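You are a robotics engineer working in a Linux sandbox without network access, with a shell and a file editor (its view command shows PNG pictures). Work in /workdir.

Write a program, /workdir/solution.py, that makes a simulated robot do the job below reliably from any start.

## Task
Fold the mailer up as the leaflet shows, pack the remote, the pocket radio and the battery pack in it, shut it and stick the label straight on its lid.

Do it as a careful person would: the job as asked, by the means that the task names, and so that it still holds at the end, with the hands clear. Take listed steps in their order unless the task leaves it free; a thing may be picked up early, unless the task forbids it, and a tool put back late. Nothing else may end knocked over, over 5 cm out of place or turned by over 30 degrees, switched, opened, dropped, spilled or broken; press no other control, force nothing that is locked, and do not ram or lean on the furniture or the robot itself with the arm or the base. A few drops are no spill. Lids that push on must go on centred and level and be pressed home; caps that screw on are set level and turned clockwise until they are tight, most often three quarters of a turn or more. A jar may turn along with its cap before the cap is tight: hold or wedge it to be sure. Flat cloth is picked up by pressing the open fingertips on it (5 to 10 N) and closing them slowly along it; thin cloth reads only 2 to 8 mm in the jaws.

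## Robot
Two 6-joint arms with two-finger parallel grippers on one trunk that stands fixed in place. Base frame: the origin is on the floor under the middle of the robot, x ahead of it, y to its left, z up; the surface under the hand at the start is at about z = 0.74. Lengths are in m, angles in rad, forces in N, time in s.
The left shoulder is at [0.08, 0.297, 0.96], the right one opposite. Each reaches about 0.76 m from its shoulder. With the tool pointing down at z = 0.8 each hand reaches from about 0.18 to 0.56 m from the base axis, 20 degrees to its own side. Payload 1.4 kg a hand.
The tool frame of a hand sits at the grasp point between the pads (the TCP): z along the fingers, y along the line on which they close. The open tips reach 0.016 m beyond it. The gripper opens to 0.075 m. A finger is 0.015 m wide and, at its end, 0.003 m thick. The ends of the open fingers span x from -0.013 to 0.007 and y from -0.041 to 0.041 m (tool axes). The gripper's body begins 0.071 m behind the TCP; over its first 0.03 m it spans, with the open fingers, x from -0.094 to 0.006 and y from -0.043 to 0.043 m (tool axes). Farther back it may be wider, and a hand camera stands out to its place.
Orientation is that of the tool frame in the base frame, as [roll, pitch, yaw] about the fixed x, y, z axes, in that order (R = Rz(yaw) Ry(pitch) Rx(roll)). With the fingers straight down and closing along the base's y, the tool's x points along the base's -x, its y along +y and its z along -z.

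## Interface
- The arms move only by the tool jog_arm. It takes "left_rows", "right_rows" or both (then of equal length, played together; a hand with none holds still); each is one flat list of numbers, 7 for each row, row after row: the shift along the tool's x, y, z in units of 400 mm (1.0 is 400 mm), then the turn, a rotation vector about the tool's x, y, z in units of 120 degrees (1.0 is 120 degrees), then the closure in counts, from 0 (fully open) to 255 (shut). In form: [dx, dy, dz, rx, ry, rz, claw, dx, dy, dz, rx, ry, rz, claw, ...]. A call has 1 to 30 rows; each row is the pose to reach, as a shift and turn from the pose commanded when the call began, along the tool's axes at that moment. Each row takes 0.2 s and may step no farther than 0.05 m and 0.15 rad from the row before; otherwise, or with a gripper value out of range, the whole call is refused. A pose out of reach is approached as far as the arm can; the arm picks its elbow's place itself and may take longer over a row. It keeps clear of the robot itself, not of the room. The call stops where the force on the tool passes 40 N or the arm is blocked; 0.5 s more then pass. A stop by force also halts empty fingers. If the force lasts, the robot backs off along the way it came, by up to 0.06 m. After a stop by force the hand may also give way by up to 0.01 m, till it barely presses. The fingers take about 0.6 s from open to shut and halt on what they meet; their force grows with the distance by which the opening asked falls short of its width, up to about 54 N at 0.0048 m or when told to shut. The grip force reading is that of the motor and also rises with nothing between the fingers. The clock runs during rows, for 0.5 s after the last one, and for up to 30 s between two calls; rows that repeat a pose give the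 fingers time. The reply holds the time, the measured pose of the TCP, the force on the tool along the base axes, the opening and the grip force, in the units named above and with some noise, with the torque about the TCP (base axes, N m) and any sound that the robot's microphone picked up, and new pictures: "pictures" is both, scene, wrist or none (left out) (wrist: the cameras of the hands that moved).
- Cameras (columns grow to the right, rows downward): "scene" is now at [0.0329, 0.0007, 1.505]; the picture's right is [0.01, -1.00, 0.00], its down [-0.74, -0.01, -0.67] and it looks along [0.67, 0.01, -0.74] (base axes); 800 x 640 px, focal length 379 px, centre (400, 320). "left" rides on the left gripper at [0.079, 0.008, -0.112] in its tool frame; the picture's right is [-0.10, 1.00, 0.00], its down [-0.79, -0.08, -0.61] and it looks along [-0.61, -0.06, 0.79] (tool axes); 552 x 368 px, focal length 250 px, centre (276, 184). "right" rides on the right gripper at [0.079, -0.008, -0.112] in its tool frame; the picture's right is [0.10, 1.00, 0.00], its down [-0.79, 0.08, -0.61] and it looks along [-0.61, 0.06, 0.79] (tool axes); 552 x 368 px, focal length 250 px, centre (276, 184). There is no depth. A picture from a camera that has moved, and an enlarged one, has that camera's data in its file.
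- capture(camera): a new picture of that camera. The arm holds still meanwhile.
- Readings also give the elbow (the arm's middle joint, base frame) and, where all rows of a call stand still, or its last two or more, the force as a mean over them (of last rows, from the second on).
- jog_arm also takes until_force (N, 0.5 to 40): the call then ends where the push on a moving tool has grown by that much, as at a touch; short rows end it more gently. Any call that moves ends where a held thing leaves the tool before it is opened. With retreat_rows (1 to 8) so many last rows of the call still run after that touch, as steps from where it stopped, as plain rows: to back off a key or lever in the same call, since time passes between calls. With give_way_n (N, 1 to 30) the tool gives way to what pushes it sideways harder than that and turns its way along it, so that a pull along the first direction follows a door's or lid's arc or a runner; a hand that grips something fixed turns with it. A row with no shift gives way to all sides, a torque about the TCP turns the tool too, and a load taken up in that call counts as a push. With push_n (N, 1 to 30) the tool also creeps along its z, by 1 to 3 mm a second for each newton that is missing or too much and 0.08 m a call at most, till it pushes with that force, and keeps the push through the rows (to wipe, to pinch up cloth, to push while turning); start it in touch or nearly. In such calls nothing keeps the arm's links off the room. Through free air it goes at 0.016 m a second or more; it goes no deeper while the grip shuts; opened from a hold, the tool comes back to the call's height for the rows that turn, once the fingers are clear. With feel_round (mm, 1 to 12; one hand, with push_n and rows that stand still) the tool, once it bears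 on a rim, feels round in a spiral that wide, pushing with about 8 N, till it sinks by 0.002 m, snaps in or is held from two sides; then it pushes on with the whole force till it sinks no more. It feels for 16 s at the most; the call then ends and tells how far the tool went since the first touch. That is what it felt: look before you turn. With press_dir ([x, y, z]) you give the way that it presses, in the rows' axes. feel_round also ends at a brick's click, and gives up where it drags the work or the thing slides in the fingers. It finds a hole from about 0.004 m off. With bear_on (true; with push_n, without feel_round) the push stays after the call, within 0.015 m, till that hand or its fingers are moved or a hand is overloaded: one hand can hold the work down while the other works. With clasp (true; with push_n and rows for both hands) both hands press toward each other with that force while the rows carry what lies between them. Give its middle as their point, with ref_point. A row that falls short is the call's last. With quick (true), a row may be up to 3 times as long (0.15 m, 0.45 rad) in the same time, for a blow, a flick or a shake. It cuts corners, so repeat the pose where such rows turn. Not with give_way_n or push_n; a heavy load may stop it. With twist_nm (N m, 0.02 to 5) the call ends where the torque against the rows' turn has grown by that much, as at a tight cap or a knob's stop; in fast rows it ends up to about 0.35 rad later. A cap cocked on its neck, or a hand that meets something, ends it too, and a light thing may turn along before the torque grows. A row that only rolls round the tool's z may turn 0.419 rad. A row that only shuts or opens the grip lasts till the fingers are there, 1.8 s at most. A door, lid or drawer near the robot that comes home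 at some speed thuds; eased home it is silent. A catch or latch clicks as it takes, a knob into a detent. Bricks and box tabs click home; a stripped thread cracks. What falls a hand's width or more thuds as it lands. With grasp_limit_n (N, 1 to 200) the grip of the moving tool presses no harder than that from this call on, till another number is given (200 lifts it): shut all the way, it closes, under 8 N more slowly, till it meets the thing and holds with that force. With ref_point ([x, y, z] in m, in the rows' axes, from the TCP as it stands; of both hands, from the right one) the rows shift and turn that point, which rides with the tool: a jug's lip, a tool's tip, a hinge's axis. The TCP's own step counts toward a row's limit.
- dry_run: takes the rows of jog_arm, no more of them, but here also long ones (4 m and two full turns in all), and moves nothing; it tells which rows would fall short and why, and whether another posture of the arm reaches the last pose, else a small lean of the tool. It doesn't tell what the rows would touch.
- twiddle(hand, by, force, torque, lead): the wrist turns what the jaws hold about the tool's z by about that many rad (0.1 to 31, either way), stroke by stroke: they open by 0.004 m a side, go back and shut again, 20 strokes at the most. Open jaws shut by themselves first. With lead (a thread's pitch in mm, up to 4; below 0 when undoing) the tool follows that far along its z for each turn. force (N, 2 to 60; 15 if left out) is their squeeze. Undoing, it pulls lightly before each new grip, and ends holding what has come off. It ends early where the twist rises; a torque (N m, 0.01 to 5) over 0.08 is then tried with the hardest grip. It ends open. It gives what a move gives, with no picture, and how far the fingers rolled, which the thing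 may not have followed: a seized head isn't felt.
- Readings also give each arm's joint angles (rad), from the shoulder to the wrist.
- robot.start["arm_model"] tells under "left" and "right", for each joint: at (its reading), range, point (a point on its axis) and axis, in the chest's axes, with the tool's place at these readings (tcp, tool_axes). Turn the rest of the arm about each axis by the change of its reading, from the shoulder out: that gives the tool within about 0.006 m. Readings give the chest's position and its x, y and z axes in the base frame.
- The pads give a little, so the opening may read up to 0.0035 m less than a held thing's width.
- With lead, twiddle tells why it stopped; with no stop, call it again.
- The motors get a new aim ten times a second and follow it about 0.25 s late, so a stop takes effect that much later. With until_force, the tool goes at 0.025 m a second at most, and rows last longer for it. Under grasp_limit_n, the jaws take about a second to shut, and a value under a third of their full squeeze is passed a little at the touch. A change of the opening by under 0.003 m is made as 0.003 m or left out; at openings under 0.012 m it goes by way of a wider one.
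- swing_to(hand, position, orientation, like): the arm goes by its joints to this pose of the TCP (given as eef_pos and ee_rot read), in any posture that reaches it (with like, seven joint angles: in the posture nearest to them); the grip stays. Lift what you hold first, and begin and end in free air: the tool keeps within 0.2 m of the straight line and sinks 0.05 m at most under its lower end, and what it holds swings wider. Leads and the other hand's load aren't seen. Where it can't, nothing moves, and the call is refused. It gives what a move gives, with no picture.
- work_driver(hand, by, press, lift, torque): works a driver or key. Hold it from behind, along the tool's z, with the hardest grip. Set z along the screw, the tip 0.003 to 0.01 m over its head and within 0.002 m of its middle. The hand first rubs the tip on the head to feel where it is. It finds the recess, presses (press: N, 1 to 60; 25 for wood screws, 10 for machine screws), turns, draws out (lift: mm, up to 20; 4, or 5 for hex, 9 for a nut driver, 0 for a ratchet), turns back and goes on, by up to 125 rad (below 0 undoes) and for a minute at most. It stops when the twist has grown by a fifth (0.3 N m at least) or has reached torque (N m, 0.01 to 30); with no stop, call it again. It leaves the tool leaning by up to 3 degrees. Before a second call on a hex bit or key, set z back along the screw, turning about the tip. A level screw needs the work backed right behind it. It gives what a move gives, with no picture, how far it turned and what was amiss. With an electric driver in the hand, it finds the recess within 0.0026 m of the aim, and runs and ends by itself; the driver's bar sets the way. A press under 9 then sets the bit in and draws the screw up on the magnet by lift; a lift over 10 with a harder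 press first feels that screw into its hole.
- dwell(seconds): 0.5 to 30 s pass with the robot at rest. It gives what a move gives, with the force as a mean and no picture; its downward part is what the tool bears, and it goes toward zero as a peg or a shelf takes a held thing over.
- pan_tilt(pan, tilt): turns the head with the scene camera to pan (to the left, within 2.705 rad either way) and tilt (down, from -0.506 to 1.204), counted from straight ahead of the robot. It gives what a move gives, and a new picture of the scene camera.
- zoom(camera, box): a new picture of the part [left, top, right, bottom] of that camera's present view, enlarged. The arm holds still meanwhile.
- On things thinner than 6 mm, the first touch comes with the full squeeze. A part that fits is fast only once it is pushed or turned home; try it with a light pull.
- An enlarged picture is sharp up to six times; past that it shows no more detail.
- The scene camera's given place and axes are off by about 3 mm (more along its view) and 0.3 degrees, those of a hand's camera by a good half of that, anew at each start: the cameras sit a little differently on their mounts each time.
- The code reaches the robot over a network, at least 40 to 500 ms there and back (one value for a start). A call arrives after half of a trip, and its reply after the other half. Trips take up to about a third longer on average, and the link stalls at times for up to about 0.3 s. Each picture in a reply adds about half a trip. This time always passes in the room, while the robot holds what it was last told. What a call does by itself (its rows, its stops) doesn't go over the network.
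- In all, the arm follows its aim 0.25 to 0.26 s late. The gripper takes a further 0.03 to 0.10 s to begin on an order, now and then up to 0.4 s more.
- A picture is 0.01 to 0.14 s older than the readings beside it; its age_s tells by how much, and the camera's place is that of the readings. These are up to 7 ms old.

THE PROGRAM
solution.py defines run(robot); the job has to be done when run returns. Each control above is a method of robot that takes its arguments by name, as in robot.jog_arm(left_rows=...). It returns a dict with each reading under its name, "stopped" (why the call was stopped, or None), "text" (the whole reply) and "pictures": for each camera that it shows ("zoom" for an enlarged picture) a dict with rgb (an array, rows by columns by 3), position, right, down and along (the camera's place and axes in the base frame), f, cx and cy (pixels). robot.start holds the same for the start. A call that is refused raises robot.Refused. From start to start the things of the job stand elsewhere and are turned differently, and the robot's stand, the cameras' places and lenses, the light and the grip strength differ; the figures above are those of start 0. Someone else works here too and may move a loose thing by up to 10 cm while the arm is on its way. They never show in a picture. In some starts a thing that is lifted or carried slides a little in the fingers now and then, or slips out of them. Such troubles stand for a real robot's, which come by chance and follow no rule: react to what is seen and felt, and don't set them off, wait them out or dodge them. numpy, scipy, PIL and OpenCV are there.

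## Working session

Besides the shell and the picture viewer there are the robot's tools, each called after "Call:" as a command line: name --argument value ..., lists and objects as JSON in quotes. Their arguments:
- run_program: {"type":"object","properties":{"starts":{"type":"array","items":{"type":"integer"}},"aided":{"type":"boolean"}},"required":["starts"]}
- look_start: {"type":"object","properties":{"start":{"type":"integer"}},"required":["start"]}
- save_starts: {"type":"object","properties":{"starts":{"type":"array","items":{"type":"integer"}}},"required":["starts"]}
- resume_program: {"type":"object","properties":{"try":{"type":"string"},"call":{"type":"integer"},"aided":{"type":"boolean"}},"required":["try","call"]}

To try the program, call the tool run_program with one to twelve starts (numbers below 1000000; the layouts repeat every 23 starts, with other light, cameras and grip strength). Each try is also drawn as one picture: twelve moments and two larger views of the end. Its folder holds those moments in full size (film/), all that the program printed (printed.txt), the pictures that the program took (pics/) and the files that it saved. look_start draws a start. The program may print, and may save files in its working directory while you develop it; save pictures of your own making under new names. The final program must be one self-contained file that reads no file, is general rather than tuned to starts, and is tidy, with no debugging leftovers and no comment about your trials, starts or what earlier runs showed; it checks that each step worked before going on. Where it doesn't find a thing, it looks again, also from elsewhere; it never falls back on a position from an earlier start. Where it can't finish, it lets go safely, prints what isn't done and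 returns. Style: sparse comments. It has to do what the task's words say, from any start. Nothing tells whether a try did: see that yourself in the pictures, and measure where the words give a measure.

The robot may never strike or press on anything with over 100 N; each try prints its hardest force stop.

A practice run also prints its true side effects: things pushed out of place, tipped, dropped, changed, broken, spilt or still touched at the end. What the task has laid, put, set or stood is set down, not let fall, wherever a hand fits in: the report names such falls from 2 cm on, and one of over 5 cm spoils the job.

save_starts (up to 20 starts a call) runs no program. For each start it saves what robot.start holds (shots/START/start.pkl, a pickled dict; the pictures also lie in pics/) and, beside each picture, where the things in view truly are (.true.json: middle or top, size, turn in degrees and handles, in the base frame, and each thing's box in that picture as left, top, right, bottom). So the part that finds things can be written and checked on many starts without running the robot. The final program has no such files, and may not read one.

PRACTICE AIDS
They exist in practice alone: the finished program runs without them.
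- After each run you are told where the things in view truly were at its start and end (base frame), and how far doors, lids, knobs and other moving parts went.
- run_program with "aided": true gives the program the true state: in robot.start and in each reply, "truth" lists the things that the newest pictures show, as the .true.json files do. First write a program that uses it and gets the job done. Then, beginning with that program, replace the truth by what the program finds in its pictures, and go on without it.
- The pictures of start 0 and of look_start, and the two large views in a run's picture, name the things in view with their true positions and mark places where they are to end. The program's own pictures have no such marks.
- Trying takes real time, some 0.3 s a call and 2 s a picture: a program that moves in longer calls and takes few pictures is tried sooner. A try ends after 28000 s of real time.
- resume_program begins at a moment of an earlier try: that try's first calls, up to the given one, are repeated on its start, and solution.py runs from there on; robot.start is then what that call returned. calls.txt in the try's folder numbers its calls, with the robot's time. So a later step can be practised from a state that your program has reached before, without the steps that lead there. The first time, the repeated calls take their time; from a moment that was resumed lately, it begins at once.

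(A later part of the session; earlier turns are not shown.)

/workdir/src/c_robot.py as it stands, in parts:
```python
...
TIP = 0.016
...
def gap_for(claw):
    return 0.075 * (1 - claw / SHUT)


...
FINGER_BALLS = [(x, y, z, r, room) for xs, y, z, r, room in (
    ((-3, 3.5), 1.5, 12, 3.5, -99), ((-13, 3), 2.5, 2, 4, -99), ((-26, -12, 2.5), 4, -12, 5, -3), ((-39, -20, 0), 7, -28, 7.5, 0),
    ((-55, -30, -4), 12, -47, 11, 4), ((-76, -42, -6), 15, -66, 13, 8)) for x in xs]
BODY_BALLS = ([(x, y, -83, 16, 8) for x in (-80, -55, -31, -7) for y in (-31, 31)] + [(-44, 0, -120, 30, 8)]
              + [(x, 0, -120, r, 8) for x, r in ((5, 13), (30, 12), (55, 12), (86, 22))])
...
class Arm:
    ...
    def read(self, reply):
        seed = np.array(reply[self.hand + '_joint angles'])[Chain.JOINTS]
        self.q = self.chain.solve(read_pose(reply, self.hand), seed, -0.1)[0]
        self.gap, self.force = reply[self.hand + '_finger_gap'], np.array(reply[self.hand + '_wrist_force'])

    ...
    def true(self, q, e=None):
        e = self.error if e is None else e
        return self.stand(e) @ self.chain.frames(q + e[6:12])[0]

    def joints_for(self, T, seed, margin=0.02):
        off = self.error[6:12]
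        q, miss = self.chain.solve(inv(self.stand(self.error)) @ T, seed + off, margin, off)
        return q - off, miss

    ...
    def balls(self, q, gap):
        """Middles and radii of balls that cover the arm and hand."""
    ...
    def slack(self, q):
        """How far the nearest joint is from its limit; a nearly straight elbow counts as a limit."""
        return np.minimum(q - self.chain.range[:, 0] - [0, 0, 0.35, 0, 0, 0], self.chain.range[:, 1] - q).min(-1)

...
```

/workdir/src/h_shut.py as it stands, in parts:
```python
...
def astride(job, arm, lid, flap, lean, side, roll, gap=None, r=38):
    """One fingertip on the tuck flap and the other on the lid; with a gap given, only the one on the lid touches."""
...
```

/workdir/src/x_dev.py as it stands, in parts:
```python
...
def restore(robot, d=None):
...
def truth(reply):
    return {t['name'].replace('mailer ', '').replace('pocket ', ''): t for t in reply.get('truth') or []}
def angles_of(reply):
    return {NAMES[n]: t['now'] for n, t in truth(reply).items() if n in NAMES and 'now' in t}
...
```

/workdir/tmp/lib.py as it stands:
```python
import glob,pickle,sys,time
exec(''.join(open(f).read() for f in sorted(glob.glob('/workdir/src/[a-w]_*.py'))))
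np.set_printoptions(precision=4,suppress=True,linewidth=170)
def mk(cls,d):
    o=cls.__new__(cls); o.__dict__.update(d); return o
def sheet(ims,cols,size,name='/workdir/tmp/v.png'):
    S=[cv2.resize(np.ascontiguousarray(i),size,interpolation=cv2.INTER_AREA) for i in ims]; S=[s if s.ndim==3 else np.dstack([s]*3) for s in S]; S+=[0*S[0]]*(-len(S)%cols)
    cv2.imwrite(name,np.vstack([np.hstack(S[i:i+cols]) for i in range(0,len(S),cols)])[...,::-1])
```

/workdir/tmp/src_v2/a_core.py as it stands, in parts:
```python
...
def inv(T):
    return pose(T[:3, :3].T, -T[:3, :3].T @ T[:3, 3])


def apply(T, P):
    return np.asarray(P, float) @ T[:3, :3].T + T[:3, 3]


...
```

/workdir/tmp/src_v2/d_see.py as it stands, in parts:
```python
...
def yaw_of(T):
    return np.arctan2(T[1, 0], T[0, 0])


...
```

```bash
cd /workdir; cat >> tmp/lib.py <<'EOF'
exec(open('/workdir/src/x_dev.py').read())
def load(run,k):
    return restore(None,pickle.load(open(f'/workdir/runs/{run}/ck_{k}.pkl','rb')))
def logof(run):
    return {e['n']:e for e in pickle.load(open(f'/workdir/runs/{run}/log.pkl','rb'))}
def bname(i):
    return 'arm%d' % i if i < 10 else 'body%d' % (i - 10) if i < 10 + len(BODY_BALLS) else 'fin%d' % ((i - 10 - len(BODY_BALLS)) % len(FINGER_BALLS))
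def pairs(A,B,n=4):
    d=np.linalg.norm(A[:,None,:3]-B[None,:,:3],axis=2)-A[:,None,3]-B[None,:,3]
    return ' '.join('%s-%s:%.0f'%(bname(i),bname(j),d[i,j]*1e3) for i,j in zip(*np.unravel_index(np.argsort(d,axis=None)[:n],d.shape)))
EOF
cat > tmp/t1.py <<'EOF'
exec(open('/workdir/tmp/lib.py').read())
for run,k,calls in (('051_start11',24,range(366,386)),('051_start6',24,range(410,425))):
    job=load(run,k); L=logof(run)
    for n in calls:
        if n not in L: continue
        e=L[n]; A=job.left.balls(e['left']['q'],e['left']['gap']); B=job.right.balls(e['right']['q'],e['right']['gap'])
        print(n,e['name'],pairs(A,B), 'Fl',e['left']['F'].round(0),'Fr',e['right']['F'].round(0), (apply(inv(job.B),job.left.true(e['left']['q'])[:3,3])*1e3).round(0))
    print((apply(inv(job.B),A[:10,:3])*1e3).round(0))
EOF
python3 tmp/t1.py; grep -n "369\|371" runs/051_start11/calls.txt | cut -c1-200
```

```text
366 jog_arm arm7-fin0:123 arm7-fin1:125 arm7-fin2:129 arm7-fin3:133 Fl [-1. -1. 16.] Fr [9. 1. 2.] [-32. -69.  36.]
367 jog_arm arm7-fin0:82 arm7-fin1:85 arm7-fin2:86 arm7-fin3:92 Fl [-1.  0. 17.] Fr [-1. -1.  0.] [-32. -69.  36.]
368 jog_arm arm7-fin0:94 arm7-fin1:97 arm7-fin0:97 arm7-fin2:98 Fl [-0.  0. 17.] Fr [-4. -1.  0.] [-32. -69.  36.]
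369 jog_arm body1-fin10:63 body1-fin7:64 fin13-fin10:66 fin13-fin13:66 Fl [ 0.  2. 16.] Fr [-2. -5.  4.] [-31. -65.  35.]
370 dwell body1-fin10:63 body1-fin7:64 fin13-fin10:65 fin13-fin13:66 Fl [-1.  2. 16.] Fr [-0. -2.  2.] [-31. -65.  35.]
371 jog_arm body1-fin4:77 body1-fin2:78 body1-fin7:80 body1-fin0:80 Fl [-6. -0. 12.] Fr [-0. -3.  0.] [-26. -58.  50.]
372 jog_arm body1-fin2:75 body1-fin0:76 body1-fin4:77 body1-fin1:80 Fl [ 0. -0. 13.] Fr [ 2. -0. -3.] [-30. -60.  35.]
373 jog_arm body1-fin0:108 body1-fin1:110 body1-fin2:111 arm7-fin0:114 Fl [ 0.  1. 14.] Fr [ 4.  3. -0.] [-30. -60.  35.]
374 jog_arm body1-fin0:188 fin13-fin0:189 body1-fin1:190 fin13-fin1:191 Fl [ 0. -0. 12.] Fr [-9.  3.  0.] [-30. -60.  35.]
375 jog_arm body1-fin0:146 fin13-fin0:148 body1-fin1:149 fin13-fin1:150 Fl [ 1. -1. 12.] Fr [-2. -1.  0.] [-30. -60.  35.]
376 jog_arm body1-fin0:161 body1-fin1:164 body1-fin0:164 body1-fin2:165 Fl [ 1. -0. 13.] Fr [ 1. -0. -0.] [-30. -61.  35.]
377 jog_arm fin13-body12:5 body0-body12:14 fin10-body12:14 fin13-body11:23 Fl [-2.  8. 23.] Fr [ -7. -23.   9.] [-38. -63.  42.]
378 dwell fin13-body12:13 fin10-body12:13 fin13-body11:17 body0-body12:22 Fl [-0.  2. 17.] Fr [ 1. -2.  1.] [-36. -67.  33.]
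379 jog_arm fin13-body7:112 body1-body7:113 fin13-body7:115 body1-body5:117 Fl [ 1.  2. 16.] Fr [2. 3. 1.] [-36. -67.  33.]
380 jog_arm body1-fin12:108 fin13-fin12:109 fin13-fin15:111 body1-fin15:111 Fl [ 0.  2. 16.] Fr [1. 1. 0.] [-36. -67.  33.]
381 jog_arm body1-fin0:122 body1-fin1:122 fin13-fin1:123 fin13-fin3:124 Fl [ 1.  4. 18.] Fr [ 4.  3. -3.] [-36. -67.  33.]
382 jog_arm fin13-body12:240 body0-body12:243 fin13-body12:244 fin10-body12:250 Fl [ 0.  2. 16.] Fr [-2. -0.  0.] [-36. -67.  33.]
383 jog_arm body1-fin1:160 fin13-fin1:161 body1-fin0:163 fin13-fin0:165 Fl [ 1.  1. 16.] Fr [-8.  2.  1.] [-36. -67.  33.]
384 jog_arm body1-fin1:121 fin13-fin1:124 body1-fin0:125 fin13-fin0:127 Fl [-0.  2. 16.] Fr [ 3. -2. -1.] [-36. -67.  33.]
385 jog_arm body1-fin1:100 body1-fin0:103 fin13-fin1:106 body1-fin3:106 Fl [-1.  2. 17.] Fr [-4. -2.  0.] [-36. -67.  33.]
[[-198. -232.  452.]
 [-165. -171.  424.]
 [-150. -143.  378.]
 [-140. -122.  328.]
 [-130. -104.  282.]
 [-125.  -93.  241.]
 [-104.  -55.  229.]
 [ -84.  -18.  210.]
 [-106.  -67.  180.]
 [ -81.  -68.  152.]]
410 jog_arm arm7-fin0:83 arm7-fin1:86 arm7-fin2:88 arm7-fin3:93 Fl [ 0.  0. 17.] Fr [9. 1. 3.] [-32. -73.  34.]
411 jog_arm arm7-fin0:95 arm7-fin1:97 arm7-fin0:97 arm7-fin2:99 Fl [ 1.  1. 18.] Fr [-0. -0. -1.] [-32. -73.  34.]
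412 jog_arm body1-fin10:61 fin13-fin13:62 body1-fin7:62 fin13-fin10:63 Fl [-1.  0. 16.] Fr [0. 2. 8.] [-31. -69.  34.]
413 dwell body1-fin10:60 body1-fin7:62 fin13-fin13:62 fin13-fin10:62 Fl [ 0.  1. 15.] Fr [ 0. -1.  6.] [-31. -69.  34.]
414 jog_arm body1-fin4:74 body1-fin2:74 body1-fin7:76 body1-fin0:78 Fl [-9. -0. 12.] Fr [-0. -2. -1.] [-28. -62.  49.]
415 jog_arm body1-fin2:68 body1-fin4:70 body1-fin0:70 body1-fin1:74 Fl [ 1. -0. 13.] Fr [-1. -1. -3.] [-30. -63.  34.]
416 jog_arm body1-fin0:104 body1-fin1:107 body1-fin2:107 body1-fin3:113 Fl [ 0.  1. 14.] Fr [ 2.  1. -1.] [-30. -63.  34.]
417 jog_arm body1-fin0:183 fin13-fin0:185 body1-fin1:185 fin13-fin1:186 Fl [ 1. -1. 13.] Fr [ 3. -3. -1.] [-30. -63.  34.]
418 jog_arm body1-fin0:144 fin13-fin0:147 body1-fin1:147 fin13-fin1:148 Fl [ 0. -1. 13.] Fr [ 3. -1. -0.] [-30. -63.  34.]
419 jog_arm body1-fin0:158 body1-fin1:160 body1-fin0:160 body1-fin2:162 Fl [-1. -1. 12.] Fr [2. 1. 0.] [-30. -63.  34.]
420 jog_arm fin13-body12:13 body0-body12:15 fin10-body12:29 body0-body11:32 Fl [ 0. 13. 27.] Fr [ -6. -14.  15.] [-44. -69.  44.]
421 dwell fin13-body12:13 body0-body12:15 fin10-body12:29 body0-body11:32 Fl [-0. 13. 27.] Fr [ -7. -16.  14.] [-45. -68.  44.]
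422 jog_arm body1-body7:112 fin13-body7:114 body1-body5:118 body1-fin12:118 Fl [ 1.  2. 14.] Fr [3. 2. 1.] [-38. -64.  29.]
423 jog_arm body1-fin12:108 fin13-fin12:110 body1-fin15:111 body1-fin9:111 Fl [ 1.  0. 13.] Fr [ 1.  0. -0.] [-38. -64.  29.]
424 jog_arm body1-fin1:119 body1-fin0:119 fin13-fin1:120 body1-fin3:121 Fl [ 2.  2. 16.] Fr [4. 2. 0.] [-38. -64.  29.]
[[-170. -255.  443.]
 [-146. -188.  419.]
 [-135. -156.  375.]
 [-127. -131.  326.]
 [-119. -109.  282.]
 [-115.  -95.  241.]
 [-101.  -57.  226.]
 [ -88.  -19.  205.]
 [-102.  -73.  179.]
 [ -79.  -71.  150.]]
162:162 369.2 s jog_arm
369:369 804.4 s jog_arm
371:371 811.9 s jog_arm
```

```bash
cd /workdir; cat > tmp/t1.py <<'EOF'
exec(open('/workdir/tmp/lib.py').read())
for run in ('051_start11','051_start6'):
    job=load(run,27); print(job.B[:3,3],np.degrees(yaw_of(job.B)),{k:round(v) for k,v in job.angles.items() if k in('lid','flap','wingL','wingR')})
    steps = [(0, job.angles['flap'] - 14, 0), (0, 60, 0), (0, 78, 0), (2, 96, 0), (6, 112, 0), (14, 122, 3), (26, 122, 8), (38, 122, 14),
             (48, 122, 20), (56, 122, 26), (62, 122, 31), (68, 120, 36)]
    for arm in job.bot.arms:
      for o in [(s,r) for s in (10,30,45) for r in (0,180)]:
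        T=np.array([astride(job,arm,*p,*o)[0] for p in steps]); q,m=arm.joints_for(T,arm.chain.at)
        print(arm.hand,o,'miss',(m*1e3).round(0),'slack',arm.slack(q).round(2))
    print((apply(inv(job.B),T[:,:3,3])*1e3).round(0).T, [round(gap_for(astride(job,arm,*p,*o)[1])*1e3) for p in steps])
EOF
python3 tmp/t1.py
```

```text
[0.4332 0.0467 0.74  ] -90.11763253736592 {'lid': -2, 'flap': 52, 'wingL': 92, 'wingR': 89}
left (10, 0) miss [45. 33. 19. 28.  0.  0.  0.  0.  0.  0.  0.  0.] slack [-0.33 -0.33 -0.2  -0.04  0.11  0.33  0.57  0.8   1.    1.14  1.03  0.93]
left (10, 180) miss [0. 0. 0. 0. 0. 0. 0. 0. 3. 5. 6. 6.] slack [0.05 0.12 0.11 0.11 0.1  0.09 0.05 0.03 0.02 0.02 0.02 0.02]
left (30, 0) miss [0. 0. 0. 0. 0. 0. 0. 0. 0. 0. 0. 0.] slack [0.21 0.29 0.35 0.43 0.51 0.67 0.88 1.04 1.02 0.87 0.76 0.66]
left (30, 180) miss [0. 0. 0. 0. 0. 0. 0. 0. 0. 0. 0. 0.] slack [0.2  0.19 0.19 0.19 0.18 0.17 0.15 0.13 0.13 0.13 0.13 0.14]
left (45, 0) miss [0. 0. 0. 0. 0. 0. 0. 0. 0. 0. 0. 0.] slack [0.5  0.56 0.62 0.68 0.75 0.83 0.87 0.93 0.86 0.73 0.63 0.54]
left (45, 180) miss [0. 0. 0. 0. 0. 0. 0. 0. 0. 0. 0. 0.] slack [0.22 0.21 0.21 0.21 0.2  0.19 0.18 0.17 0.17 0.18 0.19 0.2 ]
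right (10, 0) miss [61. 56. 52. 46. 40. 24.  0.  0.  0.  0.  0.  0.] slack [-0.33 -0.33 -0.33 -0.33 -0.33 -0.24  0.11  0.5   0.73  0.93  1.08  1.13]
right (10, 180) miss [59. 49. 39. 26. 38. 23. 29. 35. 38. 39. 39. 38.] slack [ 0.02 -0.33 -0.33 -0.33 -0.05  0.02  0.02  0.02  0.02  0.02  0.02  0.02]
right (30, 0) miss [25. 16. 14. 13.  0.  0.  0.  0.  0.  0.  0.  0.] slack [ 0.07  0.15  0.1  -0.15  0.04  0.46  0.72  0.96  1.18  1.18  1.1   1.01]
right (30, 180) miss [ 6.  7.  8.  9. 10. 13. 17. 19. 19. 17. 14. 10.] slack [0.02 0.02 0.02 0.02 0.02 0.02 0.02 0.02 0.02 0.02 0.02 0.02]
right (45, 0) miss [0. 0. 0. 0. 0. 0. 0. 0. 0. 0. 0. 0.] slack [0.2  0.36 0.46 0.57 0.67 0.84 0.99 1.06 1.13 1.01 0.92 0.84]
right (45, 180) miss [11. 12. 13. 14. 15. 17. 19. 18. 16. 11.  7.  1.] slack [0.02 0.02 0.02 0.02 0.02 0.02 0.02 0.02 0.02 0.02 0.02 0.02]
[[ 11.  11.  11.  11.  11.  11.  11.  11.  11.  11.  11.  11.]
 [ 55.  50.  47.  42.  36.  24.   5. -11. -22. -29. -33. -38.]
 [234. 223. 213. 199. 186. 174. 161. 146. 131. 118. 108.  97.]] [22, 33, 38, 39, 37, 35, 36, 38, 39, 40, 41, 42]
[0.41   0.0508 0.74  ] -89.5562105649318 {'lid': 1, 'flap': 51, 'wingL': 91, 'wingR': 88}
left (10, 0) miss [90. 59.  0.  0.  0.  0.  0.  0.  0.  0.  0.  0.] slack [ 0.02 -0.11  0.02  0.13  0.22  0.4   0.61  0.82  1.02  1.05  0.95  0.85]
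left (10, 180) miss [ 0.  0.  0.  0.  0.  0.  6. 12. 17. 20. 21. 22.] slack [0.06 0.06 0.06 0.05 0.04 0.02 0.02 0.02 0.02 0.02 0.02 0.02]
left (30, 0) miss [0. 0. 0. 0. 0. 0. 0. 0. 0. 0. 0. 0.] slack [0.3  0.37 0.42 0.49 0.56 0.72 0.92 1.1  0.92 0.78 0.67 0.57]
left (30, 180) miss [0. 0. 0. 0. 0. 0. 0. 0. 0. 0. 0. 0.] slack [0.15 0.14 0.14 0.13 0.13 0.11 0.09 0.08 0.07 0.07 0.07 0.08]
left (45, 0) miss [0. 0. 0. 0. 0. 0. 0. 0. 0. 0. 0. 0.] slack [0.56 0.62 0.67 0.73 0.77 0.8  0.85 0.91 0.76 0.63 0.53 0.44]
left (45, 180) miss [0. 0. 0. 0. 0. 0. 0. 0. 0. 0. 0. 0.] slack [0.17 0.17 0.17 0.16 0.16 0.14 0.13 0.12 0.12 0.12 0.13 0.15]
right (10, 0) miss [64. 58. 58. 67. 64. 56.  0.  0.  0.  0.  0.  0.] slack [-0.19 -0.17 -0.26  0.07  0.07  0.08  0.08  0.44  0.67  0.86  1.01  1.14]
right (10, 180) miss [68. 57. 45. 78. 45. 19. 26. 31. 34. 36. 35. 34.] slack [-0.33 -0.33 -0.31  0.02  0.02  0.02  0.02  0.02  0.02  0.02  0.02  0.02]
right (30, 0) miss [26. 36. 34. 32.  0.  0.  0.  0.  0.  0.  0.  0.] slack [-0.33  0.07  0.07  0.01  0.09  0.41  0.67  0.91  1.11  1.16  1.11  1.01]
right (30, 180) miss [ 3.  4.  4.  6.  7.  9. 13. 15. 15. 12.  9.  5.] slack [0.02 0.02 0.02 0.02 0.02 0.02 0.02 0.02 0.02 0.02 0.02 0.02]
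right (45, 0) miss [0. 0. 0. 0. 0. 0. 0. 0. 0. 0. 0. 0.] slack [0.24 0.39 0.46 0.54 0.62 0.79 0.98 1.06 1.13 1.01 0.92 0.84]
right (45, 180) miss [ 8.  9.  9. 11. 12. 13. 15. 14. 11.  7.  2.  0.] slack [0.02 0.02 0.02 0.02 0.02 0.02 0.02 0.02 0.02 0.02 0.02 0.04]
[[ 11.  11.  11.  11.  11.  11.  11.  11.  11.  11.  11.  11.]
 [ 55.  50.  47.  42.  36.  24.   5. -11. -22. -29. -33. -38.]
 [234. 223. 213. 199. 186. 174. 162. 146. 131. 118. 108.  97.]] [21, 32, 37, 39, 37, 35, 36, 38, 39, 40, 41, 42]
```

```bash
cd /workdir; cat > tmp/t1.py <<'EOF'
exec(open('/workdir/tmp/lib.py').read())
for run,calls in (('051_start0',(105,106,107,119,120,145,146,147)),('051_start2',(109,110,122,123,124)),('051_start5',(80,81,82)),('051_start8',(120,121,122)),('051_start11',(89,90,91))):
    job=load(run,3); L=logof(run)
    for n in calls:
        e=L[n]; t=truth(e); a=job.left; T=a.true(e['left']['q'])
        low=min([apply(inv(job.B)@T,[x,s*e['left']['gap']/2,TIP]) for s in(-1,1) for x in (-.006,.0065)],key=lambda p:p[2])
        print(run[4:],n,'low',(low*1e3).round(1),'F',e['left']['F'].round(0),{k:(np.array(t[k]['centre'])*1e3).round(0)[2]-740 for k in ('left lid wing','lid','tuck flap','back wall') if k in t},t['mailer']['tilt'],{k:round(v) for k,v in angles_of(e).items() if abs(v)>1})
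print(t['left lid wing'])
EOF
python3 tmp/t1.py
```

```text
start0 105 low [-169.6  210.6   25.8] F [10.  3. -3.] {'left lid wing': np.float64(2.0), 'lid': np.float64(2.0), 'tuck flap': np.float64(2.0)} 0 {'front': 26}
start0 106 low [-169.5  210.    26.1] F [-4. -1.  0.] {'left lid wing': np.float64(58.0), 'lid': np.float64(58.0), 'tuck flap': np.float64(78.0)} 13 {'front': 13}
start0 107 low [-135.9  209.     5.5] F [-4. -1.  1.] {'left lid wing': np.float64(42.0), 'lid': np.float64(42.0), 'tuck flap': np.float64(56.0), 'back wall': np.float64(28.0)} 10 {'front': 12, 'back': -1}
start0 119 low [-169.4  206.5   25.6] F [-3. -1.  1.] {'left lid wing': np.float64(58.0), 'lid': np.float64(58.0), 'tuck flap': np.float64(78.0)} 13 {'front': 13}
start0 120 low [-148.4  205.9    5.8] F [ 6.  1. -1.] {'left lid wing': np.float64(47.0), 'lid': np.float64(47.0), 'tuck flap': np.float64(63.0), 'back wall': np.float64(31.0)} 11 {'front': 12}
start0 145 low [-168.5  196.    20.8] F [-2. -0.  1.] {'left lid wing': np.float64(61.0), 'lid': np.float64(60.0), 'tuck flap': np.float64(81.0)} 14 {'front': 13}
start0 146 low [-116.5  195.2    4.3] F [ 7.  2. -0.] {'left lid wing': np.float64(53.0), 'lid': np.float64(53.0), 'tuck flap': np.float64(71.0), 'back wall': np.float64(35.0)} 12 {'front': 12}
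start0 147 low [-116.3  195.     4. ] F [3. 2. 0.] {'left lid wing': np.float64(15.0), 'lid': np.float64(12.0), 'tuck flap': np.float64(15.0), 'back wall': np.float64(9.0)} 3 {'wingL': 4, 'front': 20}
start2 109 low [-172.6  208.9   23.8] F [1. 1. 1.] {'left lid wing': np.float64(42.0), 'lid': np.float64(42.0), 'tuck flap': np.float64(55.0)} 10 {'front': 10}
start2 110 low [-146.   205.7    3.2] F [-6. -2.  1.] {'left lid wing': np.float64(33.0), 'lid': np.float64(33.0), 'tuck flap': np.float64(43.0), 'back wall': np.float64(22.0)} 8 {'front': 9, 'back': -1}
start2 122 low [-169.9  204.4   28.5] F [-3. -0.  1.] {'left lid wing': np.float64(44.0), 'lid': np.float64(44.0), 'tuck flap': np.float64(59.0)} 10 {'front': 10}
start2 123 low [-118.3  201.4    4.6] F [ 6.  0. -2.] {'left lid wing': np.float64(44.0), 'lid': np.float64(44.0), 'tuck flap': np.float64(59.0), 'back wall': np.float64(29.0)} 10 {'front': 10}
start2 124 low [-117.1  200.6    3.9] F [ 3.  0. -1.] {'left lid wing': np.float64(18.0), 'lid': np.float64(15.0), 'tuck flap': np.float64(19.0), 'back wall': np.float64(11.0)} 3 {'wingL': 3, 'front': 16}
start5 80 low [-172.4  207.2   25.1] F [-2. -0.  1.] {'left lid wing': np.float64(49.0), 'lid': np.float64(49.0), 'tuck flap': np.float64(65.0)} 11 {'front': 11}
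start5 81 low [-116.   207.9    6.6] F [10.  1. -4.] {'left lid wing': np.float64(49.0), 'lid': np.float64(49.0), 'tuck flap': np.float64(65.0), 'back wall': np.float64(32.0)} 11 {'front': 11}
start5 82 low [-116.2  207.6    6. ] F [ 1. -0.  0.] {'left lid wing': np.float64(24.0), 'lid': np.float64(21.0), 'tuck flap': np.float64(27.0), 'back wall': np.float64(15.0)} 5 {'wingL': 3, 'front': 18}
start8 120 low [-173.8  207.1   28.2] F [-1. -0.  1.] {'left lid wing': np.float64(68.0), 'lid': np.float64(67.0), 'tuck flap': np.float64(90.0)} 15 {'front': 15}
start8 121 low [-116.2  207.8    6.9] F [ 5.  1. -0.] {'left lid wing': np.float64(57.0), 'lid': np.float64(57.0), 'tuck flap': np.float64(75.0), 'back wall': np.float64(38.0)} 13 {'front': 13, 'back': -2}
start8 122 low [-116.5  207.6    6.4] F [-1. -0. -0.] {'left lid wing': np.float64(23.0), 'lid': np.float64(20.0), 'tuck flap': np.float64(26.0), 'back wall': np.float64(15.0)} 5 {'wingL': 3, 'front': 24}
start11 89 low [-170.5  208.7   26.4] F [-1.  0.  1.] {'left lid wing': np.float64(57.0), 'lid': np.float64(57.0), 'tuck flap': np.float64(76.0)} 13 {'front': 13}
start11 90 low [-117.7  207.1    4.8] F [-10.   1.   3.] {'left lid wing': np.float64(56.0), 'lid': np.float64(55.0), 'tuck flap': np.float64(74.0), 'back wall': np.float64(36.0)} 13 {'front': 12}
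start11 91 low [-117.5  207.1    5.1] F [ 2. -0. -0.] {'left lid wing': np.float64(18.0), 'lid': np.float64(16.0), 'tuck flap': np.float64(20.0), 'back wall': np.float64(12.0)} 4 {'wingL': 4, 'front': 20}
{'name': 'mailer left lid wing', 'centre': [0.633, 0.134, 0.758], 'handles': [[0.644, 0.159, 0.761]], 'moves': 'turns', 'axis': [0.99, 0.1, 0.05], 'pivot': [0.633, 0.11, 0.757], 'now': 3.7, 'shut_open': [90.0, 0.0]}
```

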